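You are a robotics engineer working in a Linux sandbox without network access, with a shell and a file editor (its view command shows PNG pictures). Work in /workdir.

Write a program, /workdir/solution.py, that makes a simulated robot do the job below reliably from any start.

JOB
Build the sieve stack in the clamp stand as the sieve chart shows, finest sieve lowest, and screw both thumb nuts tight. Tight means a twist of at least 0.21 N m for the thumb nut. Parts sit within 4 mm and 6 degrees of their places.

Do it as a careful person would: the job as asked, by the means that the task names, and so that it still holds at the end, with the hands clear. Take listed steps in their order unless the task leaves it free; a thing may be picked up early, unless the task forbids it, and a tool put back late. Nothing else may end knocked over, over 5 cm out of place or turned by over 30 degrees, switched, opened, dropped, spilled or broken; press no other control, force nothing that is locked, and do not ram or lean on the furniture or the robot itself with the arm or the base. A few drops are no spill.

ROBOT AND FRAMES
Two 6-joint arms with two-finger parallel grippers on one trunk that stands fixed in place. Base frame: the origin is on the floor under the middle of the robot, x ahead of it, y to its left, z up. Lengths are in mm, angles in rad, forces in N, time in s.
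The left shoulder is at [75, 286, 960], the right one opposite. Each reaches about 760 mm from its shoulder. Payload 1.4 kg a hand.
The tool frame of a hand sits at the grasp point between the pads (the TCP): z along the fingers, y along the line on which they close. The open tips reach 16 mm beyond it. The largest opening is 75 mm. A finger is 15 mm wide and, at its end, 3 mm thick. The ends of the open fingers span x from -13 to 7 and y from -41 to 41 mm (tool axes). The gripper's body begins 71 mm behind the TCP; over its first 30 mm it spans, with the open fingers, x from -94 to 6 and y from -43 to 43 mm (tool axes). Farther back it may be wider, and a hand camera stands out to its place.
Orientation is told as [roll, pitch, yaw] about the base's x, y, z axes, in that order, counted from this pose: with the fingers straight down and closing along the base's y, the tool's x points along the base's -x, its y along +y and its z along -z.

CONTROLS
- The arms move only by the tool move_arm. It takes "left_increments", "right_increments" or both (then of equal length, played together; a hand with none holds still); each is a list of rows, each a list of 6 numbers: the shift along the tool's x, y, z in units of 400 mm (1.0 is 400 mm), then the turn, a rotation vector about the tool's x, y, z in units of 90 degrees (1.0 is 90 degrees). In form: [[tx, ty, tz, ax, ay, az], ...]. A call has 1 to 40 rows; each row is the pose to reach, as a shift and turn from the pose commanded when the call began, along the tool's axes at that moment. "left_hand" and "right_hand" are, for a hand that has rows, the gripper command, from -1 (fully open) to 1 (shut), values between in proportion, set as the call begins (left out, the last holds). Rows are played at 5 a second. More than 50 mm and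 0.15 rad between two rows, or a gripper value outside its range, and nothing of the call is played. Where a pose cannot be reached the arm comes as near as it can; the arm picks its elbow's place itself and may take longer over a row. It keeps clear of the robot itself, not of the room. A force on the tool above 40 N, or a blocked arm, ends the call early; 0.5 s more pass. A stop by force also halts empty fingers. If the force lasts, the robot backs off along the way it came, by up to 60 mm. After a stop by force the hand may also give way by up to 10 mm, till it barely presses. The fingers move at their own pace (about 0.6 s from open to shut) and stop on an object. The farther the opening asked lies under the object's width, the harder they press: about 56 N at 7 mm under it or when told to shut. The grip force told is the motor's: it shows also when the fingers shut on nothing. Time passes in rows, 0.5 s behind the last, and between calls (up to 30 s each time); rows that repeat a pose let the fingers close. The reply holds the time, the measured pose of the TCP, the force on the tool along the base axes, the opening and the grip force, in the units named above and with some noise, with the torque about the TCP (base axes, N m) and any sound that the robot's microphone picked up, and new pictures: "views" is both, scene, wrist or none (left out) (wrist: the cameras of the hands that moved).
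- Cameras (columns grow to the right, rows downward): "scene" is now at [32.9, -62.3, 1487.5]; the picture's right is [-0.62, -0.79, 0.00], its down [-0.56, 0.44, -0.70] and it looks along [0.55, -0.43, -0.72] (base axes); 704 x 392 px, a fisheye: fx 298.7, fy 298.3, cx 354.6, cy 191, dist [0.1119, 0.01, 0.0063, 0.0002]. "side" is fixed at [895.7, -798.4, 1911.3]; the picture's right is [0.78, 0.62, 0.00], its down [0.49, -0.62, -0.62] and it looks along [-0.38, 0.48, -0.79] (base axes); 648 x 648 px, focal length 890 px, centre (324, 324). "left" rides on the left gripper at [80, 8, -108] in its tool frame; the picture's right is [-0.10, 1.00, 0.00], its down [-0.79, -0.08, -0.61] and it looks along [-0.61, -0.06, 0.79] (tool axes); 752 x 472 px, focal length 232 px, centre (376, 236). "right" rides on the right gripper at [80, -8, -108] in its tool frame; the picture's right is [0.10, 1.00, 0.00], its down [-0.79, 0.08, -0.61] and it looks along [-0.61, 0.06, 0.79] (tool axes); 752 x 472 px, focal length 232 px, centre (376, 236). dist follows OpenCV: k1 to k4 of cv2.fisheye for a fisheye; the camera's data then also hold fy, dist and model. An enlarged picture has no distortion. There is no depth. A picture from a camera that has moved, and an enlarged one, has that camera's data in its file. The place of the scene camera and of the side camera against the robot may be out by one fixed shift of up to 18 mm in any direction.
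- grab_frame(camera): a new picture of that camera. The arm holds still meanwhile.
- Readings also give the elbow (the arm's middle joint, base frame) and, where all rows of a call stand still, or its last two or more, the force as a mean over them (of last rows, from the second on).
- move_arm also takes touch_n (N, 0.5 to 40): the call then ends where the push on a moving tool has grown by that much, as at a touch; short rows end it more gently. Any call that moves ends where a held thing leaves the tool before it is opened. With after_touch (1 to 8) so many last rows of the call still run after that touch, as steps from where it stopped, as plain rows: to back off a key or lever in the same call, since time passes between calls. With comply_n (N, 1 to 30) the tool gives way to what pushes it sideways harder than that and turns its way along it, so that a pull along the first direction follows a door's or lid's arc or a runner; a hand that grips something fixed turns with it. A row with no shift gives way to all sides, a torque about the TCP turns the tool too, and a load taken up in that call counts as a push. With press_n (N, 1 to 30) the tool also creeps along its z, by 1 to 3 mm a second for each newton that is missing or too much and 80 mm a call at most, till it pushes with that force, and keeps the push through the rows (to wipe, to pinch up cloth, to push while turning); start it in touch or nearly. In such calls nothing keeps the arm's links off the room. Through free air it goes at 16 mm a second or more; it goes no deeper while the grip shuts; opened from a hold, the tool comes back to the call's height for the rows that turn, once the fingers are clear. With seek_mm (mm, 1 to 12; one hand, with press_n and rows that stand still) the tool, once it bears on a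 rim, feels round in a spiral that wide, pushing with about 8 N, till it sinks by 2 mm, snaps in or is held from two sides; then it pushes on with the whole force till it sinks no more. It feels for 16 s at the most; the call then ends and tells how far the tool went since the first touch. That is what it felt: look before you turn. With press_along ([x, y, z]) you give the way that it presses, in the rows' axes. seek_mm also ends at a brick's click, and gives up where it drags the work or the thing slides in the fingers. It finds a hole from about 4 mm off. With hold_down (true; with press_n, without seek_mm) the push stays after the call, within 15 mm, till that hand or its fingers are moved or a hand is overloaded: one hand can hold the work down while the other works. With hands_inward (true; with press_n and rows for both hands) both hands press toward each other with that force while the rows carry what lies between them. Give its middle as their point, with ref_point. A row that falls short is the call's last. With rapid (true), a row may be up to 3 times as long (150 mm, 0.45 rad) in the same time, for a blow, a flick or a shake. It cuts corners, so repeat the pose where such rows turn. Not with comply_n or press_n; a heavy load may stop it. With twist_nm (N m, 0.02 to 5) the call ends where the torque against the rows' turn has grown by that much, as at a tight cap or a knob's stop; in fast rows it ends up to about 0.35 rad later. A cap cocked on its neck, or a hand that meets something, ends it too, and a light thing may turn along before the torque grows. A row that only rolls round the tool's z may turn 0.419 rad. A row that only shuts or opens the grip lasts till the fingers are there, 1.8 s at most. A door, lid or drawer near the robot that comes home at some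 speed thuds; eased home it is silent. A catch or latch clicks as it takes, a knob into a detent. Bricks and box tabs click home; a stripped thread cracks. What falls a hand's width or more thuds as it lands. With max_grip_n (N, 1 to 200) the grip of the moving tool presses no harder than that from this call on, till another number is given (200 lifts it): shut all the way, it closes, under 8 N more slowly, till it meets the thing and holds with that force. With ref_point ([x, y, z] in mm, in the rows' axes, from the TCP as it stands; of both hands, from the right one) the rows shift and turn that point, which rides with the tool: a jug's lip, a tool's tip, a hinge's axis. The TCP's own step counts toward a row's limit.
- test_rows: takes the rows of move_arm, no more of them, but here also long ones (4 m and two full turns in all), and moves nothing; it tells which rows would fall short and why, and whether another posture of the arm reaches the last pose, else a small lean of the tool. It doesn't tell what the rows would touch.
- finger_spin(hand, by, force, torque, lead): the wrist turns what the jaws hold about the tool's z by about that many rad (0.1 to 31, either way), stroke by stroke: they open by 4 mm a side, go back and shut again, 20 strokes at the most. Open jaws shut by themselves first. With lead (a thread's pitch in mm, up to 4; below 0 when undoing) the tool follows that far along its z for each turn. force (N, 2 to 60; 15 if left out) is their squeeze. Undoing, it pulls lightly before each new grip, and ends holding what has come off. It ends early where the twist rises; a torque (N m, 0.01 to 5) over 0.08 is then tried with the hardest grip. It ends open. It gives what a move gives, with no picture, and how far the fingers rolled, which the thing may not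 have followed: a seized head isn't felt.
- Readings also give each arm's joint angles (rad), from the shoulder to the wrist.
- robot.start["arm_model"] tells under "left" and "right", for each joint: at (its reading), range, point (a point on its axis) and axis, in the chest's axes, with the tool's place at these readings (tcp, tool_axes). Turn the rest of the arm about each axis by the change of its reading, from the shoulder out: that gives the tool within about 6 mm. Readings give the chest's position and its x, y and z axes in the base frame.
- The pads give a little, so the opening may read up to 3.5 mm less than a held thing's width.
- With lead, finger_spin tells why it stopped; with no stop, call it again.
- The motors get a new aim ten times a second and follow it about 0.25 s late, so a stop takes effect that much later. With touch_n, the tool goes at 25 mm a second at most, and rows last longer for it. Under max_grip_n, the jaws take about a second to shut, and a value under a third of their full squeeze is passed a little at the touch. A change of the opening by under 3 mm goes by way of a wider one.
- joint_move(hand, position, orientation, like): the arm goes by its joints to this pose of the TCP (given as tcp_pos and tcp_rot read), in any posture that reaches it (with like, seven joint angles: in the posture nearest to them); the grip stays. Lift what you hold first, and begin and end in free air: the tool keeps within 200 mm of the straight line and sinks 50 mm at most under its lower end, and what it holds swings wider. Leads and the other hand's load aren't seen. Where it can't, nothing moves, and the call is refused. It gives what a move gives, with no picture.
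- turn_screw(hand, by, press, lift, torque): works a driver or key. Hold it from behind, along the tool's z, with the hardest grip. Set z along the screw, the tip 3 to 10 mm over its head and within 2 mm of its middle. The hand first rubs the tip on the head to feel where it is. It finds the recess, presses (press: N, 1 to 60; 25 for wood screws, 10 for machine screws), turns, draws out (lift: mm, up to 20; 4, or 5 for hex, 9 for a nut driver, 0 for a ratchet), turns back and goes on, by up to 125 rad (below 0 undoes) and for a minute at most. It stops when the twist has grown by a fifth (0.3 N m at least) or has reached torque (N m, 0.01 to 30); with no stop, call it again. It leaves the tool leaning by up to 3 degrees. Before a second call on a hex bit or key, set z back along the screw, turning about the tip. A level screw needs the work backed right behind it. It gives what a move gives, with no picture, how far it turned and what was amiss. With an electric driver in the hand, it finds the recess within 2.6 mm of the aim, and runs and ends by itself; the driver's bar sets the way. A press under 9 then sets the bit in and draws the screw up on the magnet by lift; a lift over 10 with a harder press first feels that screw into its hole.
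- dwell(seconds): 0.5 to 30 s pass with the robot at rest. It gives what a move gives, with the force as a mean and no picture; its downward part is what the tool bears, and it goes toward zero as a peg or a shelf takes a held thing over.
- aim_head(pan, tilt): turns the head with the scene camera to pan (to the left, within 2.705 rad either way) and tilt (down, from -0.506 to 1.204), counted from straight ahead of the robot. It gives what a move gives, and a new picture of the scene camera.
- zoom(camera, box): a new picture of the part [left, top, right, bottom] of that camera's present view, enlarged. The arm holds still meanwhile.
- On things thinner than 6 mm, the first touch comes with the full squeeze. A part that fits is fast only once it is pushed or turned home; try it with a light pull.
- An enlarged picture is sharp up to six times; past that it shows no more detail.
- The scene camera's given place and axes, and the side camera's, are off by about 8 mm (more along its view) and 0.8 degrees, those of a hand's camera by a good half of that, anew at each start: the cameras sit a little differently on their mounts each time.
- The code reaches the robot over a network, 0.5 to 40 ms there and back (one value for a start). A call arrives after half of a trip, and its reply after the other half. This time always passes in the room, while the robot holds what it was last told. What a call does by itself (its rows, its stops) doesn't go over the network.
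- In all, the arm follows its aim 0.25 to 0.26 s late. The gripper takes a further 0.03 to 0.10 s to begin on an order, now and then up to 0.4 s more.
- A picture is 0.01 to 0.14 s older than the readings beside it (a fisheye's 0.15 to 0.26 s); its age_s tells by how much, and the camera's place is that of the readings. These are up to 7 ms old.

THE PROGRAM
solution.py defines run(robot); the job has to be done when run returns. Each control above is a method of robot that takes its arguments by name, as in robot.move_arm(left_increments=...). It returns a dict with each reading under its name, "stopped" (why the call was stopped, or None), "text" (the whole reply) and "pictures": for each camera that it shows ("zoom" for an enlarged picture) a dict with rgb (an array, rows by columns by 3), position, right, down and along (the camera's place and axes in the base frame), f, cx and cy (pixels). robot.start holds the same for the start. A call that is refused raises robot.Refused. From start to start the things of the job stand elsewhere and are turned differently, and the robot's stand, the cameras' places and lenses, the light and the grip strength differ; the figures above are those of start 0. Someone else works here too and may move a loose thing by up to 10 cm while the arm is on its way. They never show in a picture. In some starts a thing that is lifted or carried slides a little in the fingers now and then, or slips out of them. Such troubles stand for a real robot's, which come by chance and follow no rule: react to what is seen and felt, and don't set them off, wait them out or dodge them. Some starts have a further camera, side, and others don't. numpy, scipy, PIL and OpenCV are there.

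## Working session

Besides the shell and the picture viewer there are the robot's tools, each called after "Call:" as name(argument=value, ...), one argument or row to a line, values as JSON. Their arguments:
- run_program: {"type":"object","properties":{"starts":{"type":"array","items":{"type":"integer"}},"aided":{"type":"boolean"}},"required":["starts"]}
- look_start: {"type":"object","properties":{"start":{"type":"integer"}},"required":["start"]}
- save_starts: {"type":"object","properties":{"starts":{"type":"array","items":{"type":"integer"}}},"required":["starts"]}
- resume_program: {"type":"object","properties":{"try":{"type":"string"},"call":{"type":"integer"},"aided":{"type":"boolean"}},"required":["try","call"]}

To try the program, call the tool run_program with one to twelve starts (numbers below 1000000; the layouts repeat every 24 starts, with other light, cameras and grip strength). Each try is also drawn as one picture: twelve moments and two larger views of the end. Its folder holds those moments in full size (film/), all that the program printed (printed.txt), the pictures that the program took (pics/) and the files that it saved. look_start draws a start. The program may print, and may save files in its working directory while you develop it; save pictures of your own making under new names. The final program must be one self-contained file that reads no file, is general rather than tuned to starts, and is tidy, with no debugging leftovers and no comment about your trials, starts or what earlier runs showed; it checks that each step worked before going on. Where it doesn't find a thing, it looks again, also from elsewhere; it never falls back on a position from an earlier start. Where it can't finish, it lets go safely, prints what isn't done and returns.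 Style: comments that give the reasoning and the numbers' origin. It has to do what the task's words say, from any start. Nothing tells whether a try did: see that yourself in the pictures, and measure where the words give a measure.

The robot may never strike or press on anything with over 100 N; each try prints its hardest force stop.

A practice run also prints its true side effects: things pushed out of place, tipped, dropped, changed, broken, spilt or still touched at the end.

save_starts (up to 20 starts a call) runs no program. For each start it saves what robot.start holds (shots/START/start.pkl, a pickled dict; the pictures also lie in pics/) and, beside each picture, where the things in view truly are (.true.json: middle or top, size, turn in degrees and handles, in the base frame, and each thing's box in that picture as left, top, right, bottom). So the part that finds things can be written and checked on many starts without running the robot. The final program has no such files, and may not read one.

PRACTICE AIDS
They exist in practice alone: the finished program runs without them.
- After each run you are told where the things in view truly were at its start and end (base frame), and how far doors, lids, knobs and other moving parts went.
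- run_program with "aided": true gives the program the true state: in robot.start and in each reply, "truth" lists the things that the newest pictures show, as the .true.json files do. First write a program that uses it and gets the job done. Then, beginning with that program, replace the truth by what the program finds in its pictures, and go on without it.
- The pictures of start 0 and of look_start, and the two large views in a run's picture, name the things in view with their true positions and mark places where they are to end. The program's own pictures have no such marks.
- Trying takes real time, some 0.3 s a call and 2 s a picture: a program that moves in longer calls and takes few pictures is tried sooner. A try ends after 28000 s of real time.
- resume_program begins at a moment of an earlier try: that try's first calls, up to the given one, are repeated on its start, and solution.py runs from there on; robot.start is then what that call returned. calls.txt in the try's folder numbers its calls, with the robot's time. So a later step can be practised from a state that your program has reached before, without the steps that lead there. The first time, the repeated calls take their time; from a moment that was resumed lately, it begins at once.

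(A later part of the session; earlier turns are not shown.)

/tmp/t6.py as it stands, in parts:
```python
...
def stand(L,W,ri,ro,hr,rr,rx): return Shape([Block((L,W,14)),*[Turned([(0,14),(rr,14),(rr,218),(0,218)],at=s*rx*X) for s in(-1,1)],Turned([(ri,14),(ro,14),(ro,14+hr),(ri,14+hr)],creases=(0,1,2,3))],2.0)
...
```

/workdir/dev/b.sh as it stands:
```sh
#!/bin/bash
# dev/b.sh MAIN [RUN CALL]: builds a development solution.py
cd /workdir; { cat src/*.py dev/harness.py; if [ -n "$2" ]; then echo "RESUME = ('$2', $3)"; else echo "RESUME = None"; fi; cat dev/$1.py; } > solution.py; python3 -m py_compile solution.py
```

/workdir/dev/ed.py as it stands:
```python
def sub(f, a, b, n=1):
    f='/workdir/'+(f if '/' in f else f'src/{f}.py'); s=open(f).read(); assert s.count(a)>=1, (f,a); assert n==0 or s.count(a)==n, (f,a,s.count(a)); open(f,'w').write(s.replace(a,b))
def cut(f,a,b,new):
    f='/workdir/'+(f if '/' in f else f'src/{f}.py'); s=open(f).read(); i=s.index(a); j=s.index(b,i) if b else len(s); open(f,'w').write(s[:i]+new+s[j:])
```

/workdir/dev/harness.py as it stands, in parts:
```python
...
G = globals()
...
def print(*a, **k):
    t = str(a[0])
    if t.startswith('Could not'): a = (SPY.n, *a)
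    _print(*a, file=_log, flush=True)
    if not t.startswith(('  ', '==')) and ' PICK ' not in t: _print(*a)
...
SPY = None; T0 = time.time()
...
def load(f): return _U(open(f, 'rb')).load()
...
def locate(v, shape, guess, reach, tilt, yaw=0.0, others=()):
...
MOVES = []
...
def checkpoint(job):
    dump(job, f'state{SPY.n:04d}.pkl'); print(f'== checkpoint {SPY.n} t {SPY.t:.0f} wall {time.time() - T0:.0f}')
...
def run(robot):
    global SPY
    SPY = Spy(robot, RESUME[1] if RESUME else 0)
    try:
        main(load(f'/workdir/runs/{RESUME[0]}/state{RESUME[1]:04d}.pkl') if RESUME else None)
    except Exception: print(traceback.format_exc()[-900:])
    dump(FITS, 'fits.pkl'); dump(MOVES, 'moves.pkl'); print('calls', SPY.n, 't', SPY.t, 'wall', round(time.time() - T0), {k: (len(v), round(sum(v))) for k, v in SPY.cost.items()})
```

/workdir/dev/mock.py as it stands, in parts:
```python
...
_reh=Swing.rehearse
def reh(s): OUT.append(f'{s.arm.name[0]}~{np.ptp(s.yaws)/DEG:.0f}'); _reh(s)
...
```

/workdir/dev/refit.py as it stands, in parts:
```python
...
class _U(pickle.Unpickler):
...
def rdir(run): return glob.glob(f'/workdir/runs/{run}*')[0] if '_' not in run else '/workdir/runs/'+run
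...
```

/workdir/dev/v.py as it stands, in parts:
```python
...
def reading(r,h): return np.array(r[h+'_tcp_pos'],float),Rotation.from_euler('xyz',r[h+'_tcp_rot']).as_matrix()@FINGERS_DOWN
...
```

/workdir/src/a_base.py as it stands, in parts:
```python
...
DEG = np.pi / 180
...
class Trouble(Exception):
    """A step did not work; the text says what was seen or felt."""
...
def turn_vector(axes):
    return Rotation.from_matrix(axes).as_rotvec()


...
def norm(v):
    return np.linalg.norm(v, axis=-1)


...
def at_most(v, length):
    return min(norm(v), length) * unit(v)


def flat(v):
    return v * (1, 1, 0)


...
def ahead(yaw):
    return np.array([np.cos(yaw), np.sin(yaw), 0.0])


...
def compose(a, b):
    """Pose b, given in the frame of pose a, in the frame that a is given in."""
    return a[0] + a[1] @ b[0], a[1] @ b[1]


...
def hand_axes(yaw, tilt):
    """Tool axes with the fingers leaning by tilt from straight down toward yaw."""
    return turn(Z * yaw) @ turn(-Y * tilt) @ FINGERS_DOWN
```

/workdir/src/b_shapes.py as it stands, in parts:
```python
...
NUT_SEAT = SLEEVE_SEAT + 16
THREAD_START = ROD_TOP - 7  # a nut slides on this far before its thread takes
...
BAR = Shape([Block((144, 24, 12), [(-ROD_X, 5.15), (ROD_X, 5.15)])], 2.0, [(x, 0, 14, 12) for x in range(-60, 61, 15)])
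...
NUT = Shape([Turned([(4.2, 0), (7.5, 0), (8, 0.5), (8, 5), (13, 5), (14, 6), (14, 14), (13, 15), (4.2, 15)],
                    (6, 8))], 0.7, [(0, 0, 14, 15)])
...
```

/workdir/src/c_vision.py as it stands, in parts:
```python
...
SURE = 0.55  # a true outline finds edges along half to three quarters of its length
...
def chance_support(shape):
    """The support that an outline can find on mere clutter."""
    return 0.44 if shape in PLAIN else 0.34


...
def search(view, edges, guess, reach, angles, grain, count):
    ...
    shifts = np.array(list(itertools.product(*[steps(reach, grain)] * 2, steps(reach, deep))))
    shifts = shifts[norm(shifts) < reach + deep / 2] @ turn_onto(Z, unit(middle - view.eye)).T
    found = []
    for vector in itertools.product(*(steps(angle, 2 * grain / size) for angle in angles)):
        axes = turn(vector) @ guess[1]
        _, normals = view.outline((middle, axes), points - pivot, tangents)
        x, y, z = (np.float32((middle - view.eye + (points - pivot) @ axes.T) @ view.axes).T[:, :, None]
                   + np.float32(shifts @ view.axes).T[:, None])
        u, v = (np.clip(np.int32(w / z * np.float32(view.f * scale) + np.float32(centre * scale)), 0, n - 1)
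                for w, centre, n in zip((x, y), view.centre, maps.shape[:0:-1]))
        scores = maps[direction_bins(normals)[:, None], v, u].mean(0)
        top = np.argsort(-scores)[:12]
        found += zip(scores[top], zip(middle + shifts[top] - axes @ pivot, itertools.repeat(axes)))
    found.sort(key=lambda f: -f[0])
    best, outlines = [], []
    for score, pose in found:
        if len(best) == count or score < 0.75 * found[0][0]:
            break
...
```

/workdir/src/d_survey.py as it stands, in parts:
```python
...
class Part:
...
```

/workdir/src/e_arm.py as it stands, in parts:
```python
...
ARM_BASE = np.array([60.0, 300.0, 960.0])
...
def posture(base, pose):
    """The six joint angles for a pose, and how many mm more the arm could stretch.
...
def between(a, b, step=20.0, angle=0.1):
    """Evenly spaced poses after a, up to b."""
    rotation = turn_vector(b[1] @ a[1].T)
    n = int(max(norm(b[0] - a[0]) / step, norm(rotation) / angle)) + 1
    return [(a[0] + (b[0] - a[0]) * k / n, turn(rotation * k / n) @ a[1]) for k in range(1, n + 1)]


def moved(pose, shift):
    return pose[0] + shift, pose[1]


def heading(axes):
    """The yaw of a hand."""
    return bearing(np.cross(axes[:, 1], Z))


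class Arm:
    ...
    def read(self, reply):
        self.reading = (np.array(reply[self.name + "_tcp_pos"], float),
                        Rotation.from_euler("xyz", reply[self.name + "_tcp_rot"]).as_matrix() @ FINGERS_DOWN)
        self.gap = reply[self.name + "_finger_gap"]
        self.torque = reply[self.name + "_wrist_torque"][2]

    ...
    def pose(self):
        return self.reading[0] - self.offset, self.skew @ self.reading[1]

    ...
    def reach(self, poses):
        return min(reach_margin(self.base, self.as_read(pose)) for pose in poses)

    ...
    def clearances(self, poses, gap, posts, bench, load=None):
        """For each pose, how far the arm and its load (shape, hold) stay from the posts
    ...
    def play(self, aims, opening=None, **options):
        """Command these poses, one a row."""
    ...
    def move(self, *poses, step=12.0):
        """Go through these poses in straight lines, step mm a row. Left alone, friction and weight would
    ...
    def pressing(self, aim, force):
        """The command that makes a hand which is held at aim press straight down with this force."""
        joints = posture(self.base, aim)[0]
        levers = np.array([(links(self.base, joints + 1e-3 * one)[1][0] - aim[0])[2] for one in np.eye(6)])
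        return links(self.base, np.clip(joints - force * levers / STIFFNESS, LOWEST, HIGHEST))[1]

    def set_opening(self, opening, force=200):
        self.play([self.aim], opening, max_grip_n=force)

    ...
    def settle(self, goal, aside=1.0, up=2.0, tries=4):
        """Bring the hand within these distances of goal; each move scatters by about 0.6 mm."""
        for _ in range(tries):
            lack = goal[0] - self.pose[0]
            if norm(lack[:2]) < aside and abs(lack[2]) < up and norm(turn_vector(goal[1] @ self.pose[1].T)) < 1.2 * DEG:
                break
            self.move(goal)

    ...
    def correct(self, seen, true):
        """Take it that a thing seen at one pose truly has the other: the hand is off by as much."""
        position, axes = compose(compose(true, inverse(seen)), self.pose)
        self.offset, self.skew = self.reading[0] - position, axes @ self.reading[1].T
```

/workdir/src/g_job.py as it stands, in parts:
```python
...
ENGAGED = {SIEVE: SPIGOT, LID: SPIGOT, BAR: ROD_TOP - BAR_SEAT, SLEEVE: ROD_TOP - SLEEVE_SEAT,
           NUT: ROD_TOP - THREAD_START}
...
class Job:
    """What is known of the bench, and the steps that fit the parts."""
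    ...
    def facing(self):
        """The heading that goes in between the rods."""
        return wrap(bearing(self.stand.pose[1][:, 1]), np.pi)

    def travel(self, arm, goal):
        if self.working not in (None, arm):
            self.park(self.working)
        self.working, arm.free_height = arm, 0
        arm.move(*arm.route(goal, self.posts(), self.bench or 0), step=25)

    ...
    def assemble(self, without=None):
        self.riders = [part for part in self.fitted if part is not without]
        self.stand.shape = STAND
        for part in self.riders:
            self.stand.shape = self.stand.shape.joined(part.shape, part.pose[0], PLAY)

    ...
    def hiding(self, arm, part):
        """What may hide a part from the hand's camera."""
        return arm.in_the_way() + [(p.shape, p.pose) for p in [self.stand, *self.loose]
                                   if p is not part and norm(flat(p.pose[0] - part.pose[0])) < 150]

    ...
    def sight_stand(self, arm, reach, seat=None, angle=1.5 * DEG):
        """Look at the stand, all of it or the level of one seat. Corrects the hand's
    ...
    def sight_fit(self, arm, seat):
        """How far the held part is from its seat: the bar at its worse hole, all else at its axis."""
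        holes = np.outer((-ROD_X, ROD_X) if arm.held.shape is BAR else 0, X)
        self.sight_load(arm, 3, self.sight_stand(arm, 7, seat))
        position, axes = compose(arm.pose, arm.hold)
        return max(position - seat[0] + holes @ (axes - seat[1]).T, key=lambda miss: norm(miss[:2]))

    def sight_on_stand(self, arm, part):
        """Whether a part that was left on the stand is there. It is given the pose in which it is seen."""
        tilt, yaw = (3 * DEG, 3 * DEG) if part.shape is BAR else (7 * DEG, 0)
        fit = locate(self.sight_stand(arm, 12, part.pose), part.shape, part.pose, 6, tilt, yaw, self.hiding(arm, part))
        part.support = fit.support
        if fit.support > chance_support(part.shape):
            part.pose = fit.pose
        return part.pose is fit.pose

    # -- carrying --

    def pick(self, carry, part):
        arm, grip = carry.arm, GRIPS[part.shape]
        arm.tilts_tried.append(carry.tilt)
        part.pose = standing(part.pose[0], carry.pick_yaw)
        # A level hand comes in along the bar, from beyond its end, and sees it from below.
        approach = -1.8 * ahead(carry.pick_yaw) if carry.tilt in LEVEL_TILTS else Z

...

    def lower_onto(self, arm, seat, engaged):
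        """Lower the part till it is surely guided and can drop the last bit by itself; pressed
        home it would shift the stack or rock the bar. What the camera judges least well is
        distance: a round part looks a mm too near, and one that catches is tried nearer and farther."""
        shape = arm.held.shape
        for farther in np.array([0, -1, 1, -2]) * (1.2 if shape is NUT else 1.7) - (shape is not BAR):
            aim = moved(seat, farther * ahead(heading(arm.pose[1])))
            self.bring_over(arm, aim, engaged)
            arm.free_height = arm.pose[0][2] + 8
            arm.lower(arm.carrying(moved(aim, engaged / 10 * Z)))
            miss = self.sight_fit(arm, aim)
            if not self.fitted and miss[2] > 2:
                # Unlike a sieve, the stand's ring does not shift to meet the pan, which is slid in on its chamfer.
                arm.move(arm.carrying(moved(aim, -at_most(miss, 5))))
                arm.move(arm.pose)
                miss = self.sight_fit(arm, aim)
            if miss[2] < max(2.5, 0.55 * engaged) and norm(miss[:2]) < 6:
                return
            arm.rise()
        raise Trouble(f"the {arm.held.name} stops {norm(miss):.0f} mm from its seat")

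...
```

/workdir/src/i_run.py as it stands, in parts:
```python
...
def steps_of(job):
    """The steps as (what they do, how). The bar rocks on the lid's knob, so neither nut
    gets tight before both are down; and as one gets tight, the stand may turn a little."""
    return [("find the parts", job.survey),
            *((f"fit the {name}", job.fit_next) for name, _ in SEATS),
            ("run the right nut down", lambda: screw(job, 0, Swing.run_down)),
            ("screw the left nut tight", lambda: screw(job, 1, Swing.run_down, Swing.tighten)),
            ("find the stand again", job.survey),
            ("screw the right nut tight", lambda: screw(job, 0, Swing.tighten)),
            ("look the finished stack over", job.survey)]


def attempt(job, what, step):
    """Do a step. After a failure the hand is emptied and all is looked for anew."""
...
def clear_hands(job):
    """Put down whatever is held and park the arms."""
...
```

```bash
cd /workdir && export OMP_NUM_THREADS=1 OPENBLAS_NUM_THREADS=1; cat > /tmp/t1.py <<'E'
exec(open('/workdir/dev/refit.py').read().split("if __name__")[0])
np.set_printoptions(precision=2,suppress=True,legacy='1.25',linewidth=200)
import re
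for r in (144,145,146,147,148,152,153,154,160,163,166):
    d=rdir(f'040_start{r}'); M=_U(open(d+'/moves.pkl','rb')).load()
    for l in open(d+'/log.txt'):
        if 'rehearsed' in l:
            n=int(l.split()[0]); ms=[m for m in M if m[0]>n and m[4]<30][:2]
            if len(ms)==2 and ms[1][7][0]>10:
                b=ARM_BASE*(1,1 if ms[0][1]=='left' else -1,1)
                print(r,n,ms[0][1][0],*[f"{heading(m[3][1])/DEG:.0f} {posture(b,m[3])[0][2:]} {posture(b,m[3])[1]:.0f}" for m in ms])
E
python3 /tmp/t1.py
```

```text
144 523 r 72 [ 1.31  0.57  1.22 -0.84] 72 -55 [ 0.96  1.07 -1.27  1.19] 33
144 628 r 66 [ 1.55  0.    0.93 -0.36] 106 -41 [ 0.89  0.86 -1.24  0.98] 27
144 711 l 4 [ 1.14  0.08  0.86 -0.35] 51 -89 [ 0.8   0.38 -1.07  0.49] 20
145 620 r 77 [ 1.5   0.53  1.2  -0.84] 99 -50 [ 1.06  1.2  -1.3   1.33] 43
145 728 l 17 [ 1.21  0.38  1.1  -0.67] 60 -95 [ 1.12  0.45 -1.18  0.68] 49
146 497 r 75 [ 1.42  0.35  1.18 -0.76] 87 -47 [ 1.14  0.79 -1.27  1.06] 52
146 603 l 12 [ 1.15  0.19  0.94 -0.43] 52 -90 [ 0.8   0.53 -1.15  0.61] 20
147 536 r 93 [ 1.51  0.34  1.18 -0.7 ] 101 -30 [ 1.06  1.02 -1.26  1.18] 43
147 641 l 42 [ 1.39  0.93  1.23 -1.2 ] 83 -90 [ 1.23  1.2  -1.32  1.37] 62
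148 547 r 82 [ 1.3   0.49  1.08 -0.71] 71 -40 [ 0.64  1.27 -1.3   1.14] 10
148 661 r 74 [ 1.35  0.32  0.99 -0.56] 77 -39 [ 0.77  0.96 -1.25  0.91] 18
148 731 l 31 [ 1.18  0.63  1.19 -0.78] 56 -86 [ 1.23  0.57 -1.17  0.79] 61
152 544 r 82 [ 1.39  0.75  1.28 -1.04] 83 -51 [ 1.11  1.18 -1.28  1.4 ] 48
152 652 l 15 [ 1.24  0.32  1.04 -0.55] 63 -93 [ 1.07  0.5  -1.16  0.66] 44
153 569 r 74 [ 1.45  0.31  1.17 -0.71] 92 -49 [ 1.02  0.94 -1.27  1.14] 39
153 674 r 69 [ 1.53 -0.08  0.87 -0.33] 104 -35 [ 0.83  0.77 -1.24  0.9 ] 22
153 791 l 14 [ 1.15  0.23  0.95 -0.48] 52 -88 [ 0.88  0.47 -1.13  0.57] 27
154 553 r 82 [ 1.26  0.31  1.1  -0.65] 66 -35 [ 0.93  0.74 -1.25  0.9 ] 31
154 664 l 32 [ 1.19  0.43  1.17 -0.67] 57 -85 [ 1.04  0.61 -1.19  0.81] 41
160 561 r 80 [ 1.43  0.66  1.26 -0.95] 89 -52 [ 1.01  1.3  -1.26  1.47] 38
160 666 l 23 [ 0.98  0.6   1.19 -0.74] 35 -90 [ 1.18  0.36 -1.1   0.58] 56
163 495 r 72 [ 1.58  0.53  1.24 -0.88] 112 -55 [ 1.22  1.13 -1.27  1.36] 60
163 602 l 11 [ 1.11  0.25  1.08 -0.51] 48 -101 [ 0.78  0.61 -1.19  0.77] 19
166 570 r 74 [ 1.21  0.7   1.28 -0.88] 59 -54 [ 1.14  0.83 -1.25  1.1 ] 51
166 677 r 64 [ 1.62 -0.14  0.91 -0.23] 117 -38 [ 1.05  0.68 -1.18  0.91] 42
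```

```bash
cd /workdir && cat > src/h_nuts.py <<'E'
# ---------------------------------------------------------------------------
# Screwing the nuts down.
# ---------------------------------------------------------------------------

THREAD_PITCH = 1.25  # M8
NUT_TILT = 74 * DEG  # gives the longest swings, 100 to 130 degrees
NUT_OPENING = 46.0  # 9 mm of room on each side of the head while the hand swings back
PACE = 0.1  # rad a row at any joint; faster, the soft wrist strays from the arc by several mm
# Twists in N m. A nut rubs on its sleeve with up to 0.21 before it is home.
RUBBING = 0.15  # from here on the stand may turn along on the bench
TIGHT = 0.26  # the 0.21 that is asked for, and twice the reading's noise on top
HOME = TIGHT + 0.21  # tight even if the rubbing does not count
# The stand is so light that a hand on a nut rocks, drags and turns it. So the hand also presses it
# onto the bench: with 8 N while the nut runs free, and then harder each time that the stand gives way.
LIGHT_PIN, FIRM_PINS = 8, (15, 18, 21, 24, 24)


class Swing:
    """No hand can stand upright over a rod, so a nut is taken from the side and turned
    by swinging the whole hand about it, stroke by stroke, clockwise as seen from above."""

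    def __init__(self, job, nut):
        self.job, self.nut = job, nut
        # The arm on the nut's own side is the steadier one, which is worth 20 degrees of swing.
        self.arm = max(job.arms, key=lambda arm: len(self.free_arc(arm)) + 4 * (arm.side * nut.pose[0][0] > 0))
        self.yaws = self.plan()
        self.aims = []  # the command for each of the yaws
        self.at_start = self.at_rehearsal = None  # the arm's offset and skew where a stroke begins
        self.friction = 0.0  # the twist that the joints' friction alone shows
        self.twist = 0.0  # the highest that the nut has been given

    def place(self):
        return compose(self.job.stand.pose, self.nut.pose)

    def grip(self, yaw, back=0):
        """The head's middle lies 10 mm up, and 3 mm beyond the TCP it is well within the pads."""
        return self.place()[0] + 10 * Z - (3 + back) * ahead(yaw), hand_axes(yaw, NUT_TILT)

    def free_arc(self, arm):
        """The longest run of headings, 5 degrees apart, at which this hand has room and reach. Bent
        sideways by over 70 degrees the wrist nears the pose in which two of its joints line up."""
        posts = self.job.posts()
        posts = posts[norm(posts[:, :2] - self.place()[0][:2]) > 6]
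        yaws = self.job.facing() + np.arange(100, -101, -5) * DEG
        poses = [self.grip(yaw) for yaw in yaws]
        free = arm.clearances(poses, NUT_OPENING, posts, self.job.bench) > 9
        free &= [arm.reach([pose]) > 12 and abs(arm.joints(pose)[4]) < 72 * DEG for pose in poses]
        runs = np.split(np.arange(len(yaws)), np.flatnonzero(np.diff(free)) + 1)
        return max((yaws[run[free[run]]] for run in runs), key=len)

    def plan(self):
        """The heading at which the hand turns round, and six along the stroke. The
        wrist's play is taken up in the first 8 degrees, before the fingers shut."""
        arc = self.free_arc(self.arm)
        if len(arc) < 8:
            raise Trouble("no hand has room to swing about the nut")
        return np.r_[arc[0], np.linspace(arc[0] - 8 * DEG, arc[-1], 6)]

    def look(self, reach=10):
        """Correct the hand's pose by the stand and the nut, and return the nut's height over its sleeve."""
        view = self.job.sight_stand(self.arm, reach, self.place(), 2.5 * DEG)
        nut = Part("nut", NUT, self.place())
        fit = locate(view, NUT, nut.pose, 2.5, 0.5 * DEG, 0, self.job.hiding(self.arm, nut))
        if fit.support < chance_support(NUT):
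            raise Trouble("the nut is not to be seen on its rod")
        shift = fit.pose[0] - nut.pose[0]
        self.arm.correct(moved(nut.pose, flat(shift) / 2), nut.pose)
        self.nut.pose = moved(self.nut.pose, shift * Z)
        return self.nut.pose[0][2] - NUT_SEAT

    def lack(self, yaw):
        return self.grip(yaw)[0] - self.arm.pose[0]

    def strayed(self, offset, skew):
        """How far the stand has shifted and turned since the arm had this offset and skew."""
        return norm(flat(self.arm.offset - offset)), abs(turn_vector(self.arm.skew @ skew.T)[2])

    def arc(self, aims, angle):
        """Commands that lead through these, so spaced that no joint turns by much more than angle from
        one to the next. Toward the arc's ends the wrist's joints turn up to three times as far as the hand."""
        fine = aims[:1] + [pose for a, b in itertools.pairwise(aims) for pose in between(a, b, 1, 0.4 * DEG)]
        joints = [posture(self.arm.base, aim)[0] for aim in fine]
        gone = np.cumsum(np.abs(np.diff(joints, axis=0)).max(1))
        return [fine[1 + i] for i in np.searchsorted(gone, np.linspace(0, gone[-1], int(gone[-1] / angle) + 2)[1:])]

    def pinning(self, aim, pin):
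        """Commands that let the push grow by 4 N a row."""
        return [self.arm.pressing(aim, force) for force in np.linspace(0, pin, round(pin / 4) + 1)]

    def sweep(self, aims, **options):
        self.arm.play(aims + aims[-1:], **options)

    def feel_round_to(self, goal):
        """Swing the open hand by sight. Over 35 degrees the arm's error changes
        by 4 mm at the most, so the fingers stay clear even if one look fails."""
        here = heading(self.arm.pose[1])
        for yaw in np.linspace(here, goal, int(abs(goal - here) / (35 * DEG)) + 2)[1:]:
            with contextlib.suppress(Trouble):
                self.look()
            self.arm.move(self.grip(yaw))

    def __enter__(self):
        """Put the open fingers around the nut, at the middle of the arc."""
        job, arm = self.job, self.arm
        arm.set_opening(NUT_OPENING)
        job.travel(arm, self.grip(self.yaws[3], 70))
        job.assemble(without=self.nut)
        job.sight_stand(arm, 25)
        arm.settle(self.grip(self.yaws[3], 35), 2, 3)
        self.look(8)
        arm.settle(self.grip(self.yaws[3]), 2, 3)
        return self

    def __exit__(self, *_):
        """Draw the fingers back along their own heading, however the stand may have turned."""
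        arm = self.arm
        arm.set_opening(NUT_OPENING)
        self.feel_round_to(self.yaws[3])
        arm.move(moved(arm.pose, -85 * ahead(heading(arm.reading[1]))))
        self.job.assemble()

    def rehearse(self):
        """A light push tips the stand, so the swing is first made with open
        fingers, to learn the commands that keep them centred on the nut."""
        arm = self.arm
        self.look()
        self.yaws = self.plan()
        self.feel_round_to(self.yaws[0])
        self.aims, torques = [arm.aim], []
        for yaw in self.yaws[1:]:
            arm.move(self.grip(yaw))
            torques.append(arm.torque)
            self.look()
            self.aims.append(moved(arm.aim, self.lack(yaw)))
            if yaw == self.yaws[1]:
                self.at_start = self.at_rehearsal = arm.offset, arm.skew
        self.friction = np.mean(torques)

    def swing_back(self):
        """Go to where a stroke begins. Returns the nut's height."""
        arm = self.arm
        for _ in range(5):
            way = [aim for aim in self.aims[:0:-1] if heading(aim[1]) > heading(arm.aim[1])]
            self.sweep(self.arc([arm.aim, *way, self.aims[0]], PACE) + self.arc(self.aims[:2], PACE))
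            arm.offset, arm.skew = self.at_start
            height = self.look()
            self.at_start = arm.offset, arm.skew
            # Of the first 2 mm, half is the arm's scatter. More means that the stand has moved.
            lack = self.lack(self.yaws[1])
            self.aims = [moved(aim, lack - at_most(lack, 2) / 2) for aim in self.aims]
            shifted, turned = self.strayed(*self.at_rehearsal)
            if shifted > 12 or turned > 6 * DEG:  # that uses up the arc's spare reach and room
                self.rehearse()
            elif norm(flat(lack)) < 2.5:
                return height
        raise Trouble("the fingers do not come to rest around the nut")

    def shut(self, force):
        self.arm.set_opening(0, force)
        if not 23 < self.arm.gap < 30:
            raise Trouble(f"the fingers read {self.arm.gap:.0f} mm on a head of 28 mm")

    def stroke(self):
        """Turn the free-running nut in one go. If that ends early, the next look tells how things stand."""
        self.shut(20)
        swing = [self.arm.pressing(aim, LIGHT_PIN) for aim in self.arc(self.aims[1:], PACE)]
        on, off = (self.pinning(self.aims[end], LIGHT_PIN) for end in (1, -1))
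        with contextlib.suppress(Trouble):
            self.sweep(on + swing + off[::-1], twist_nm=TIGHT)
        self.arm.set_opening(NUT_OPENING)

    def run_down(self):
        """Turn the nut till it is a stroke or so short of its sleeve."""
        advance = THREAD_PITCH * np.ptp(self.yaws[1:]) / (2 * np.pi)
        for _ in range(2 * int((THREAD_START - NUT_SEAT) / advance)):
            height = self.swing_back()
            if height < advance + 0.2:
                return
            self.stroke()
        raise Trouble(f"the nut stays {height:.1f} mm over its sleeve")

    def stand_stays(self):
        """Whether the stand is seen to be within 4 degrees of where it was when the stroke began."""
        try:
            self.job.sight_stand(self.arm, 15, self.place(), 3.5 * DEG)
        except Trouble:
            return False
        return self.strayed(*self.at_start)[1] < 4 * DEG

    def firm_stroke(self, pin):
        """Turn with a hard grip, and read the twist every 10 degrees, so that the stand cannot be turned by
        much more; every 5 once it rises, as it then gains 0.05 N m a degree. Returns whether the stand stayed."""
        arm, stays = self.arm, True
        aim, aims = self.aims[1], self.arc(self.aims[1:], 5 * DEG)
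        self.shut(55)
        self.sweep(self.pinning(aim, pin))
        while aims and stays and self.twist < HOME:
            aim = aims.pop(0)
            if aims and self.twist < TIGHT:
                aim = aims.pop(0)
            self.sweep([arm.pressing(aim, pin)])
            self.twist = max(self.twist, arm.torque - self.friction)
            stays = not RUBBING < self.twist < HOME or self.stand_stays()
        self.sweep(self.pinning(aim, pin)[::-1])
        arm.set_opening(NUT_OPENING)
        return stays

    def tighten(self):
        pins = list(FIRM_PINS)
        # Four turns take up far more than any slack in the stack; by then the fingers only slide.
        for _ in range(int(8 * np.pi / np.ptp(self.yaws[1:]))):
            self.swing_back()
            if not self.firm_stroke(pins[0]):
                pins.pop(0)
                self.rehearse()
            if self.twist > HOME or not pins:
                break
        if self.twist < TIGHT:
            raise Trouble(f"the twist on the nut rises to {self.twist:.2f} N m only")
        print(f"A nut is tight at {self.twist:.2f} N m.")


def screw(job, which, *stages):
    """Take a nut, the right (0) or the left (1), through these stages."""
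    with Swing(job, [part for part in job.fitted if part.shape is NUT][which]) as swing:
        swing.rehearse()
        for stage in stages:
            stage(swing)


E
python3 - <<'E'
exec(open('/workdir/dev/ed.py').read())
sub('h_nuts','by over 70 degrees','by over 72 degrees')
sub('c_vision','''        u, v = (np.clip(np.int32(w / z * np.float32(view.f * scale) + np.float32(centre * scale)), 0, n - 1)
''','''        gain = np.float32(view.f * scale) / np.maximum(z, 1)
        u, v = (np.clip(np.int32(w * gain + np.float32(centre * scale)), 0, n - 1)
''')
sub('g_job','''        """How far the held part is from its seat: the bar at its worse hole, all else at its axis."""''','''        """How far the held part is from its seat: the bar at the worse of its holes, all else at its axis."""''')
sub('g_job','''        return max(position - seat[0] + holes @ (axes - seat[1]).T, key=lambda miss: norm(miss[:2]))
''','''        misses = position - seat[0] + holes @ (axes - seat[1]).T
        return max(flat(misses), key=norm) + misses[:, 2].max() * Z
''')
cut('g_job','    def sight_on_stand(','    # -- carrying --','''    def sight_on_stand(self, arm, part):
        """Whether a part that was left on the stand is there, or surely seen to have stuck
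        on its way down. It is given the pose in which it is seen."""
        tilt, yaw = (3 * DEG, 3 * DEG) if part.shape is BAR else (7 * DEG, 0)
        view = self.sight_stand(arm, 12, part.pose)
        for up in np.arange(0, ENGAGED[part.shape], 10):
            fit = locate(view, part.shape, moved(part.pose, up * Z), 6, tilt, yaw, self.hiding(arm, part))
            if fit.support > (SURE if up else chance_support(part.shape)):
                part.pose, part.support = fit.pose, fit.support
                return True
        return False

''')
cut('g_job','    def lower_onto(','            aim = moved(seat, farther','''    def lower_onto(self, arm, seat, engaged):
        """Lower the part till it is surely guided and can drop the last bit by itself; pressed home it
        would shift the stack or rock the bar. What the camera judges least well is distance: a round part
        looks a mm too near, the bar nearly as much too far, and one that catches is tried nearer and farther."""
        shape = arm.held.shape
        bias, step = {BAR: (0.7, 1.2), NUT: (-1, -1.2)}.get(shape, (-1, -1.7))
        # The bar can still catch on the shoulders under the threads, 14 mm over its seat.
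        guided = 10 if shape is BAR and engaged else max(2.5, 0.55 * engaged)
        for farther in bias + step * np.array([0, 1, -1, 2]):
''')
sub('g_job','if miss[2] < max(2.5, 0.55 * engaged) and','if miss[2] < guided and')
sub('i_run','''            ("screw the left nut tight"''','''            ("find the stand again", job.survey),
            ("screw the left nut tight"''')
sub('i_run','and as one gets tight, the stand may turn a little.','and the work on a nut may shift the stand a little.')
E
grep -n "ahead(heading(arm.pose" src/g_job.py; grep -hE "miss" runs/040_start1{44,45,46}/log.txt | head -0; tail -5 dev/harness.py | head -1; grep -n "Swing" dev/harness.py dev/mock.py; cat dev/st.py
```

```text
314:            aim = moved(seat, farther * ahead(heading(arm.pose[1])))
    SPY = Spy(robot, RESUME[1] if RESUME else 0)
dev/harness.py:92:wrap_method(Swing, 'swing_back', after=lambda s, h: print(f'  {SPY.n} h {h:.2f}', s.lack(s.yaws[0]), tru(s.place()[0])))
dev/harness.py:93:wrap_method(Swing, 'rehearse', after=lambda s, h: print(f'  {SPY.n} rehearsed', s.arm.name, s.yaws / DEG, s.friction))
dev/harness.py:94:wrap_method(Swing, 'firm_stroke', before=lambda s: setattr(s, 'm0', len(MOVES)), after=lambda s, r: print(f'  {SPY.n} firm', r, ' '.join(f'{100 * (m[6][2] - np.mean(s.friction)):.0f}' for m in MOVES[s.m0:]), 'Fz', MOVES[-3][5][2]))
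dev/mock.py:63:_reh=Swing.rehearse
dev/mock.py:65:Swing.rehearse=reh
# statistics of misses from aided logs: python3 dev/st.py 039
import re,sys,glob,numpy as np,collections
np.set_printoptions(precision=1,suppress=True,legacy='1.25')
B=collections.defaultdict(list); D=collections.defaultdict(list); C=collections.Counter(); N=collections.Counter(); L=collections.Counter()
vec=lambda s:np.array([float(x) for x in s.split()])
for f in [g for r in sys.argv[1:] for g in sorted(glob.glob(f'/workdir/runs/{r}*/log.txt'))]:
    last=None; low=False
    for l in open(f):
        m=re.search(r'PICK (.*?) \[.*tilt (\d+) yaw (-?\d+)/(-?\d+)',l)
        if m: name=m[1].split()[0]+('L' if int(m[2])>60 else ''); yaw=np.radians(int(m[4])); R=np.array([[np.cos(yaw),np.sin(yaw),0],[-np.sin(yaw),np.cos(yaw),0],[0,0,1]]); N[name]+=1; last=None
        if 'lowered' in l: low=True; C[name]+=1
        m=re.search(r'miss \[(.*?)\]',l)
        if m:
            L[name]+=1; t=re.search(r'true \[(.*?)\]',l); e=vec(m[1])
            if t and not low: B[name].append(R@(vec(t[1])-e))
            if low and last is not None: D[name].append(R@((vec(t[1]) if t else e)-last))
            last=vec(t[1]) if t else e; low=False
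for k in N: print(f'{k:7} picks {N[k]} lowers {C[k]} looks {L[k]} bias',np.median(B[k],0) if B[k] else '',np.std(B[k],0) if B[k] else '','drift',np.median(D[k],0)[:2],np.std(D[k],0)[:2])
```

```bash
cd /workdir && for r in runs/039_* runs/040_*; do awk '/PICK/{p=($0 ~ /PICK bar/ && $0 ~ /tilt (7|8|9)/); if(p) a=$0} p&&/lowered/{l=$0;w=1} p&&w&&/miss/{n=split(a,A," "); print A[n-6],A[n-4],A[n-2], l, $0; w=0}' $r/log.txt | sed -E 's/ +/ /g; s/cmd \[[^]]*\]//; s/gap [0-9.]+//; s/yaw.*//' ; done
```

```text
right 82 -10/90 348 lowered [ 1.1 0.1 -0.4]  349 miss [-0.7 0. 2.4] lean 0.6  true [-1. -1. 2.] tilt 0 
left 92 -30/-90 316 lowered [-0.3 -0.1 -0.9]  317 miss [ 0.7 -0. -1. ] lean 0.6  true [ 0. -0. 0.] tilt 1 
left 82 -31/-90 426 lowered [-0.5 0.4 -0.9]  427 miss [0.2 0.1 0. ] lean 0.6  true [-1.7 0.7 1.7] tilt 2 
left 88 -31/-90 486 lowered [-1.1 0. -0.9]  487 miss [-0.5 -0.5 3.8] lean 1.4  true [0. 0. 3.] tilt 1 
left 82 -19/-89 351 lowered [-0.8 0.3 0.5]  352 miss [-0.4 -0.4 8.1] lean 0.6  true [0. 1. 7.] tilt 0 
right 88 -9/91 563 lowered [ 0.9 0.2 -2.9]  564 miss [-0.8 -0.8 2.4] lean 0.4  true [-1. -1. 2.] tilt 179 
left 84 -1/-91 480 lowered [ 0.6 -0.2 -0.9]  481 miss [ 0.3 -0.9 5.8] lean 0.5  true [0. 0. 4.] tilt 1 
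left 92 -1/-91 360 lowered [ 0.5 -0.4 0.2]  361 miss [-0.3 0.2 6.2] lean 0.9  true [0. 1. 5.] tilt 0 
left 90 0/-90 358 lowered [0.7 0.3 1.2]  359 miss [0.5 0.1 5.8] lean 0.8  true [0. 0. 5.] tilt 0 
left 82 -10/-90 360 lowered [-1.3 -0.7 -0.8]  361 miss [-0.8 -0.7 5.1] lean 0.2  true [-1. 0. 5.] tilt 0 
left 84 11/-89 338 lowered [-0.7 0.4 -0.3]  339 miss [-0.7 0.2 4.4] lean 0.7  true [0. 1. 4.] tilt 1 
right 82 30/90 362 lowered [-0.4 0.1 -0.5]  363 miss [-0.1 0.6 2. ] lean 0.6  true [0. 0. 3.] tilt 0 
left 82 -30/-90 359 lowered [-0.1 0.1 0.3]  360 miss [-0.6 -0.9 6.4] lean 1.2  true [ 0. -1. 6.] tilt 1 
left 82 -9/-89 357 lowered [ 0.2 -1.5 11.3]  358 miss [-0.5 -1.3 18. ] lean 1.6  true [ 0. -1. 17.] tilt 1 
left 84 10/-90 392 lowered [-0.3 -0.7 -0.1]  393 miss [0.2 0.5 4. ] lean 0.4  true [0. 1. 3.] tilt 0 
right 84 29/89 381 lowered [ 0.2 -0.6 -0.8]  382 miss [0.6 0.5 4.7] lean 0.7  true [1. 1. 4.] tilt 1 
right 90 -19/91 451 lowered [ 0.3 1.6 38. ]  452 miss [ 1.3 -0.4 43.3] lean 2.9  true [ 1. -2. 42.] tilt 3 
right 90 -19/91 466 lowered [ 0.6 0.1 37.9]  467 miss [ 1.4 -0.1 43.8] lean 1.9  true [ 1. -1.3 43. ] tilt 2 
right 90 -19/91 484 lowered [ 0.4 -0.2 13.7]  485 miss [ 0.5 0.5 18.6] lean 2.2  true [ 0. -0.7 18. ] tilt 2 
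left 82 -10/-90 355 lowered [ 0.5 -0.2 1. ]  356 miss [ 0.6 -0.2 6.8] lean 0.9  true [1. 1. 7.] tilt 1 
left 82 -11/-91 328 lowered [-1.2 -0.5 -0.8]  329 miss [-0.5 0.3 5.3] lean 1.5  true [0. 0. 5.] tilt 1 
left 92 -2/-92 374 lowered [ 0.4 -0.3 1.6]  375 miss [-1.1 1. 8.3] lean 0.6  true [0. 1. 9.] tilt 0 
```

```bash
cd /workdir && sed -n 1,80p dev/mock.py | cut -c1-220
```

```text
# dry run of the whole program on the 24 layouts: joint model + perfect vision. usage: mock.py seed layouts...
exec(open('/workdir/dev/v.py').read())
sys.path.insert(0,'/workdir/dev'); from lay import layout
import traceback
D=np.array([1,5.5,1.5,13,9,9])*1e-3
class Robot:
    class Refused(Exception): pass
    def __init__(s,n,rng):
        s.start=pickle.load(open(f'/workdir/shots/{n}/start.pkl','rb')); s.rng=rng; s.n=0; s.t=0; s.worst={}
        s.aim={h:reading(s.start,h) for h in('left','right')}; s.pose=dict(s.aim); s.gap=dict(left=75,right=75)
        s.base=dict(left=ARM_BASE,right=ARM_BASE*(1,-1,1)); s.q={h:posture(s.base[h],s.aim[h])[0] for h in s.aim}
        s.shift=rng.normal(0,9,3)
        s.err={h:(rng.normal(0,4,3)-s.shift,turn(rng.normal(0,1,3)*(3,1.5,3.5)*DEG)) for h in s.aim}
    def true(s,h,p=None): p=p or s.pose[h]; return p[0]-s.err[h][0],s.err[h][1]@p[1]
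    def move_arm(s,**k):
        h='left' if 'left_increments' in k else 'right'; a0=s.aim[h]; s.n+=1; arm=JOB.arms[h=='right']; out={}
        for r in k[h+'_increments']:
            a=compose(a0,(np.array(r[:3])*400,turn(np.array(r[3:])*90*DEG)))
            assert norm(a[0]-s.aim[h][0])<50 and norm(turn_vector(a[1]@s.aim[h][1].T))<.15
            s.aim[h]=a; s.t+=.2
            c=posture(s.base[h],(a[0]+s.rng.normal(0,.55,3),a[1]))[0]; s.q[h]=np.clip(s.q[h],c-D,c+D); s.pose[h]=links(s.base[h],s.q[h])[1]
            if JOB.stand and STEP[0][:3] not in('run','scr'):
                P=JOB.posts(); t=s.true(h)
                P=P[norm(P[:,:3]-t[0])>42] if STEP[0][-3:]!='bar' else posts_of([Part('',STAND,JOB.stand.pose)])
                c=arm.clearances([t],s.gap[h],P,JOB.bench)[0]
                if c<s.worst.get(STEP[0],(0,))[0]: s.worst[STEP[0]]=(round(c),(t[0]-JOB.stand.pose[0]).round(),(arm.offset-s.err[h][0]).round(),[f.name for f in traceback.extract_stack()[-7:-3] if f.name not in('settle',
        s.t+=.5
        if h+'_hand' in k:
            o=(1-k[h+'_hand'])/2*75; nm=STEP[0].split()[-1]
            s.gap[h]=35 if abs(o-42)<.1 else o if o>1 else dict(lid=23,bar=23,sleeve=19).get(nm,27)
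        e=Rotation.from_matrix(s.pose[h][1]@FINGERS_DOWN).as_euler('xyz')
        return {h+'_tcp_pos':s.pose[h][0].round(1),h+'_tcp_rot':e.round(3),h+'_finger_gap':s.gap[h],h+'_wrist_torque':[0,0,.5*(s.gap[h]==27)],'stopped':None}
STEP=['']; CUR=[None]
class V: pass
def _view(arm,points,margin):
    CUR[0]=arm; R.n+=1; R.t+=.8
    c=compose(arm.mount,inverse(arm.pose)); p=c[0]+points@c[1].T
    if arm.camera.shows(arm.camera.pixels(p)).sum()<min(15,len(p)): raise Trouble('looks past')
    v=V(); v.eye=arm.camera_pose()[0]; return v
Arm.view=_view
def locate(view,shape,guess,reach,tilt=0,yaw=0,others=()):
    a=CUR[0]
    if a.held and shape is SIEVE and reach==6:
        t=np.arccos(-a.pose[1][2,2]); return Fit(compose(guess,(-Z*max(0,t/DEG-34)*.28,turn(-Y*.3*max(0,t-36*DEG)))),1)
    if shape is FINGERTIPS or a.held and shape is a.held.shape: return Fit(guess,1)
    if shape is NUT and reach==2.5: return Fit(moved(guess,-min(1,guess[0][2]-JOB.stand.pose[0][2]-NUT_SEAT)*Z),1)
    p=compose(compose(a.pose,inverse(R.true(a.name))),guess); return Fit((p[0],turn(turn_vector(p[1]))),1,0*shape.places)
def levels_off(*a): return 0
_sf=Job.sight_fit
def sf(j,a,seat):
    st=posture(a.base,a.reading)[1]
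    if st<20 and '<' not in OUT[-1]: OUT[-1]+=f'<{st:.0f}'
    return _sf(j,a,seat)
Job.sight_fit=sf
Job.head_tiles=lambda j,pan:None
def bench_height(t): return 775+R.shift[2]
def find_parts(tiles,bench,names,known):
    if names==['stand']: return [Part('stand',STAND,standing(S+R.shift,np.pi/2))]
    return [p for p in PARTS if p.name in names and (p in JOB.loose or not JOB.at_stand)]
_pick=Job.pick
def g(j,c,p): OUT.append(f"{p.name[:3].strip()}:{c.arm.name[0]}{c.tilt/DEG:.0f}/{c.pick_yaw/DEG:.0f}/{c.place_yaw/DEG:.0f}:{c.ease:.0f}" if c.ease<8 or VERB else f"{c.arm.name[0]}{c.tilt/DEG:.0f}"); _pick(j,c,p)
Job.pick=g
_reh=Swing.rehearse
def reh(s): OUT.append(f'{s.arm.name[0]}~{np.ptp(s.yaws)/DEG:.0f}'); _reh(s)
Swing.rehearse=reh
_print=print
TRIES=int(os.environ.get('T',1))
def print(t): t.startswith('A nut') or OUT.append('\n   '+t[10:]+str([(f.name,f.lineno) for f in traceback.extract_tb(sys.exc_info()[2]) if 'g_job' in f.filename or 'h_nuts' in f.filename][-2:]))
VERB=os.environ.get('V')
names=list(BANDS)+['lid','bar','sleeve','sleeve','nut','nut']
for n in list(map(int,sys.argv[2:])) or range(24):
    R=Robot(n,np.random.default_rng(n+100*int(sys.argv[1]))); L=layout(n); st=[t for t in L if t['name']=='clamp stand']
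    S=np.array([*st[0]['centre'][:2],775.]) if st else np.array({7:(565,60,775.),11:(515,-40,775.),16:(515,-90,775.)}[n])
    T=[t for k in('pan','test sieve','sieve lid','clamp bar','sleeve','nut') for t in L if k in t['name']]
    PARTS=[Part(k,SHAPES[k],moved(tpose(t),R.shift)) for k,t in zip(names,T)]; OUT=[]; JOB=Job(R); t0=time.time()
    for what,step in steps_of(JOB):
        STEP[0]=what
        if not attempt(JOB,what,step): break
    _print(n,S[:2],' '.join(OUT),f'| {R.n} calls {time.time()-t0:.0f}s',{k[8:]:v for k,v in R.worst.items()},flush=True)
```

```bash
cd /workdir && export OMP_NUM_THREADS=1 OPENBLAS_NUM_THREADS=1; python3 - <<'E'
exec(open('/workdir/dev/ed.py').read())
sub('g_job','guided = 10 if','guided = 12 if')
sub('dev/harness.py','s.lack(s.yaws[0])','s.lack(s.yaws[1])')
sub('dev/harness.py',"before=lambda s: setattr(s, 'm0', len(MOVES)), after=lambda s, r: print(f'  {SPY.n} firm', r,","before=lambda s, pin: setattr(s, 'm0', len(MOVES)), after=lambda s, r, pin: print(f'  {SPY.n} firm', pin, r,")
sub('dev/harness.py',"s.yaws / DEG, s.friction","s.yaws[1:] / DEG, [round(s.friction, 2)]")
sub('dev/mock.py',"def reh(s): OUT.append(f'{s.arm.name[0]}~{np.ptp(s.yaws)/DEG:.0f}'); _reh(s)","def reh(s): _reh(s); OUT.append(f'{s.arm.name[0]}~{s.yaws[1]/DEG:.0f}..{s.yaws[-1]/DEG:.0f}')")
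E
(python3 dev/mock.py 1 12 3 0 7 4 | tail -12 | cut -c1-400) & (python3 dev/mock.py 2 12 5 9 18 1 | tail -12 | cut -c1-400); wait
```

```text
12 [615.  10.] l44 l44 0.2:r52/14/16:7<19 l48 l50<19 r42 l52<19 l52<15 l52 bar:l50/-58/-30:8 l86 sle:r52/23/23:-7<13 sle:l52/-21/-24:8 nut:r52/-4/23:-6<16 r42 nut:l52/-23/-24:8 r~62..-25 l~22..-85 r~67..-25 | 649 calls 71s {}
5 [465.  10.] l42 l42 r38 l38 l38 r38 l38 r38 r38 r82 l42 r42 r38 r42 r~77..-35 l~22..-85 r~77..-35 | 569 calls 34s {}
9 [565. -90.] l52<18 r38 r38 l52<18 r38 r38 r38 r38 r40 l90 r42 r50 r42 r50 r~77..-40 l~12..-85 r~77..-40 | 585 calls 31s {}
18 [565. -90.] r38 r38 r38 r52 r38 r38 r38 r38 r40 l82 r40 r48 r40 r48 r~62..-55 l~7..-95 r~62..-55 | 578 calls 30s {}
1 [515. -90.] l44 r38 r38 l44 r38 r38 r38 r38 l48 l82 r38 r42 r38 r44 r~67..-50 l~17..-95 r~67..-50 | 569 calls 32s {}
12 [615.  10.] l46 l48<18 r52<20 l52<19 l52<19 2 m:r52/10/16:5<14 4 m:l52/-10/-20:5<14 r38 lid:l52/-21/-24:3<15 bar:l52/-58/-30:-1<16 bar:l92/-30/-90:0 sle:r52/26/26:-2<16 sle:l52/-19/-22:0<16 nut:r52/-1/26:-1<16 r38 nut:l52/-21/-22:0<16 r~62..-30 l~22..-75 r~67..-30 | 684 calls 89s {}
3 [465.  60.] l44 l42 r38 l38 l38 r38 l38 r38 r38 r82 r38 l40 r38 r48 r~87..-30 l~17..-100 r~87..-30 | 575 calls 35s {}
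0 [ 565. -140.] r38 r38 r38 r42 r38 r38 r38 r38 r38 bar:l92/-10/-90:4 r38 r46 r38 r46 r~62..-55 r~67..-40 r~62..-55 | 563 calls 30s {}
7 [565.  60.] l44 l42 r50<19 l38 r52<16 r52<19 l40 l42 l42 bar:r90/-20/90:8 sle:l52/-32/-32:7 r40 l44 nut:l52/-24/-32:7 l44 r~72..-30 l~27..-85 r~72..-30 | 588 calls 44s {}
4 [515.  10.] l44 l42 r38 l38 l38 r38 l38 r40 r40 r82 r40 l38 r40 l38 r~87..-30 l~32..-80 r~87..-30 | 588 calls 33s {}
```

```bash
cd /workdir && grep -E "lost its hold|not in the fingers|left the tool|thud" runs/0[2-4]*/log.txt | cut -c1-170 | head -20; cat > dev/m6.py <<'E'
def main(job):
    if int(SPY.start['left_tcp_pos'][0] * 10) % 3 == 0: G['FIRM_PINS'] = (24,) * 5
    if job is None: job = Job(SPY); job.done = 0
    else: job.assemble()
    steps = steps_of(job)[job.done:]
    while steps and attempt(job, *steps[0]):
        steps.pop(0); job.done += 1; checkpoint(job)
    clear_hands(job); print('left', len(steps))
E
dev/b.sh m6; df -h /workdir | tail -1; du -sh runs
```

```text
runs/031_start51/log.txt:  !! 430 None [('heard', 'thud, thud')]
runs/031_start51/log.txt:  !! 1054 stopped in row 6 (right hand): the held thing left the tool; the commanded pose is now the measured one []
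runs/031_start51/log.txt:1054 Could not fit the nut: the right arm was stopped (stopped in row 6 (right hand): the held thing left the tool; the commanded pose is now the
runs/031_start54/log.txt:360 Could not fit the bar: the bar is not in the fingers, which read 0 mm.
runs/031_start54/log.txt:  !! 361 stopped in row 1 (right hand): the held thing left the tool; the commanded pose is now the measured one []
runs/031_start54/log.txt:361 Could not fit the bar: the right arm was stopped (stopped in row 1 (right hand): the held thing left the tool; the commanded pose is now the 
runs/034_start50/log.txt:  !! 566 None [('heard', 'thud, thud, thud, thud')]
runs/034_start53/log.txt:  !! 670 stopped in row 26 (right hand): the held thing left the tool; the commanded pose is now the measured one []
runs/034_start53/log.txt:676 Could not run the right nut down: the right arm was stopped (stopped in row 26 (right hand): the held thing left the tool; the commanded pose
runs/034_start53/log.txt:  !! 854 stopped in row 7 (right hand): the held thing left the tool; the commanded pose is now the measured one []
runs/034_start53/log.txt:857 Could not screw the left nut tight: the right arm was stopped (stopped in row 7 (right hand): the held thing left the tool; the commanded pos
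runs/036_start52/log.txt:  !! 388 None [('heard', 'thud, thud, thud')]
runs/036_start55/log.txt:  !! 917 stopped in row 5 (left hand): the held thing left the tool; the commanded pose is now the measured one []
runs/036_start55/log.txt:  !! 966 stopped in row 12 (left hand): the held thing left the tool; the commanded pose is now the measured one []
runs/037_start61/log.txt:  !! 516 stopped in row 19 (right hand): the held thing left the tool; the commanded pose is now the measured one []
runs/037_start84/log.txt:  !! 549 None [('heard', 'thud')]
runs/037_start84/log.txt:  !! 551 None [('heard', 'thud, thud')]
runs/037_start84/log.txt:  !! 567 None [('heard', 'thud')]
runs/038_start108/log.txt:  !! 498 None [('heard', 'thud')]
runs/039_start135/log.txt:  !! 461 stopped in row 6 (right hand): the held thing left the tool; the commanded pose is now the measured one [('heard', 'thud')]
/dev/vda        252G  7.5G   74G  10% /
5.8G	runs
```

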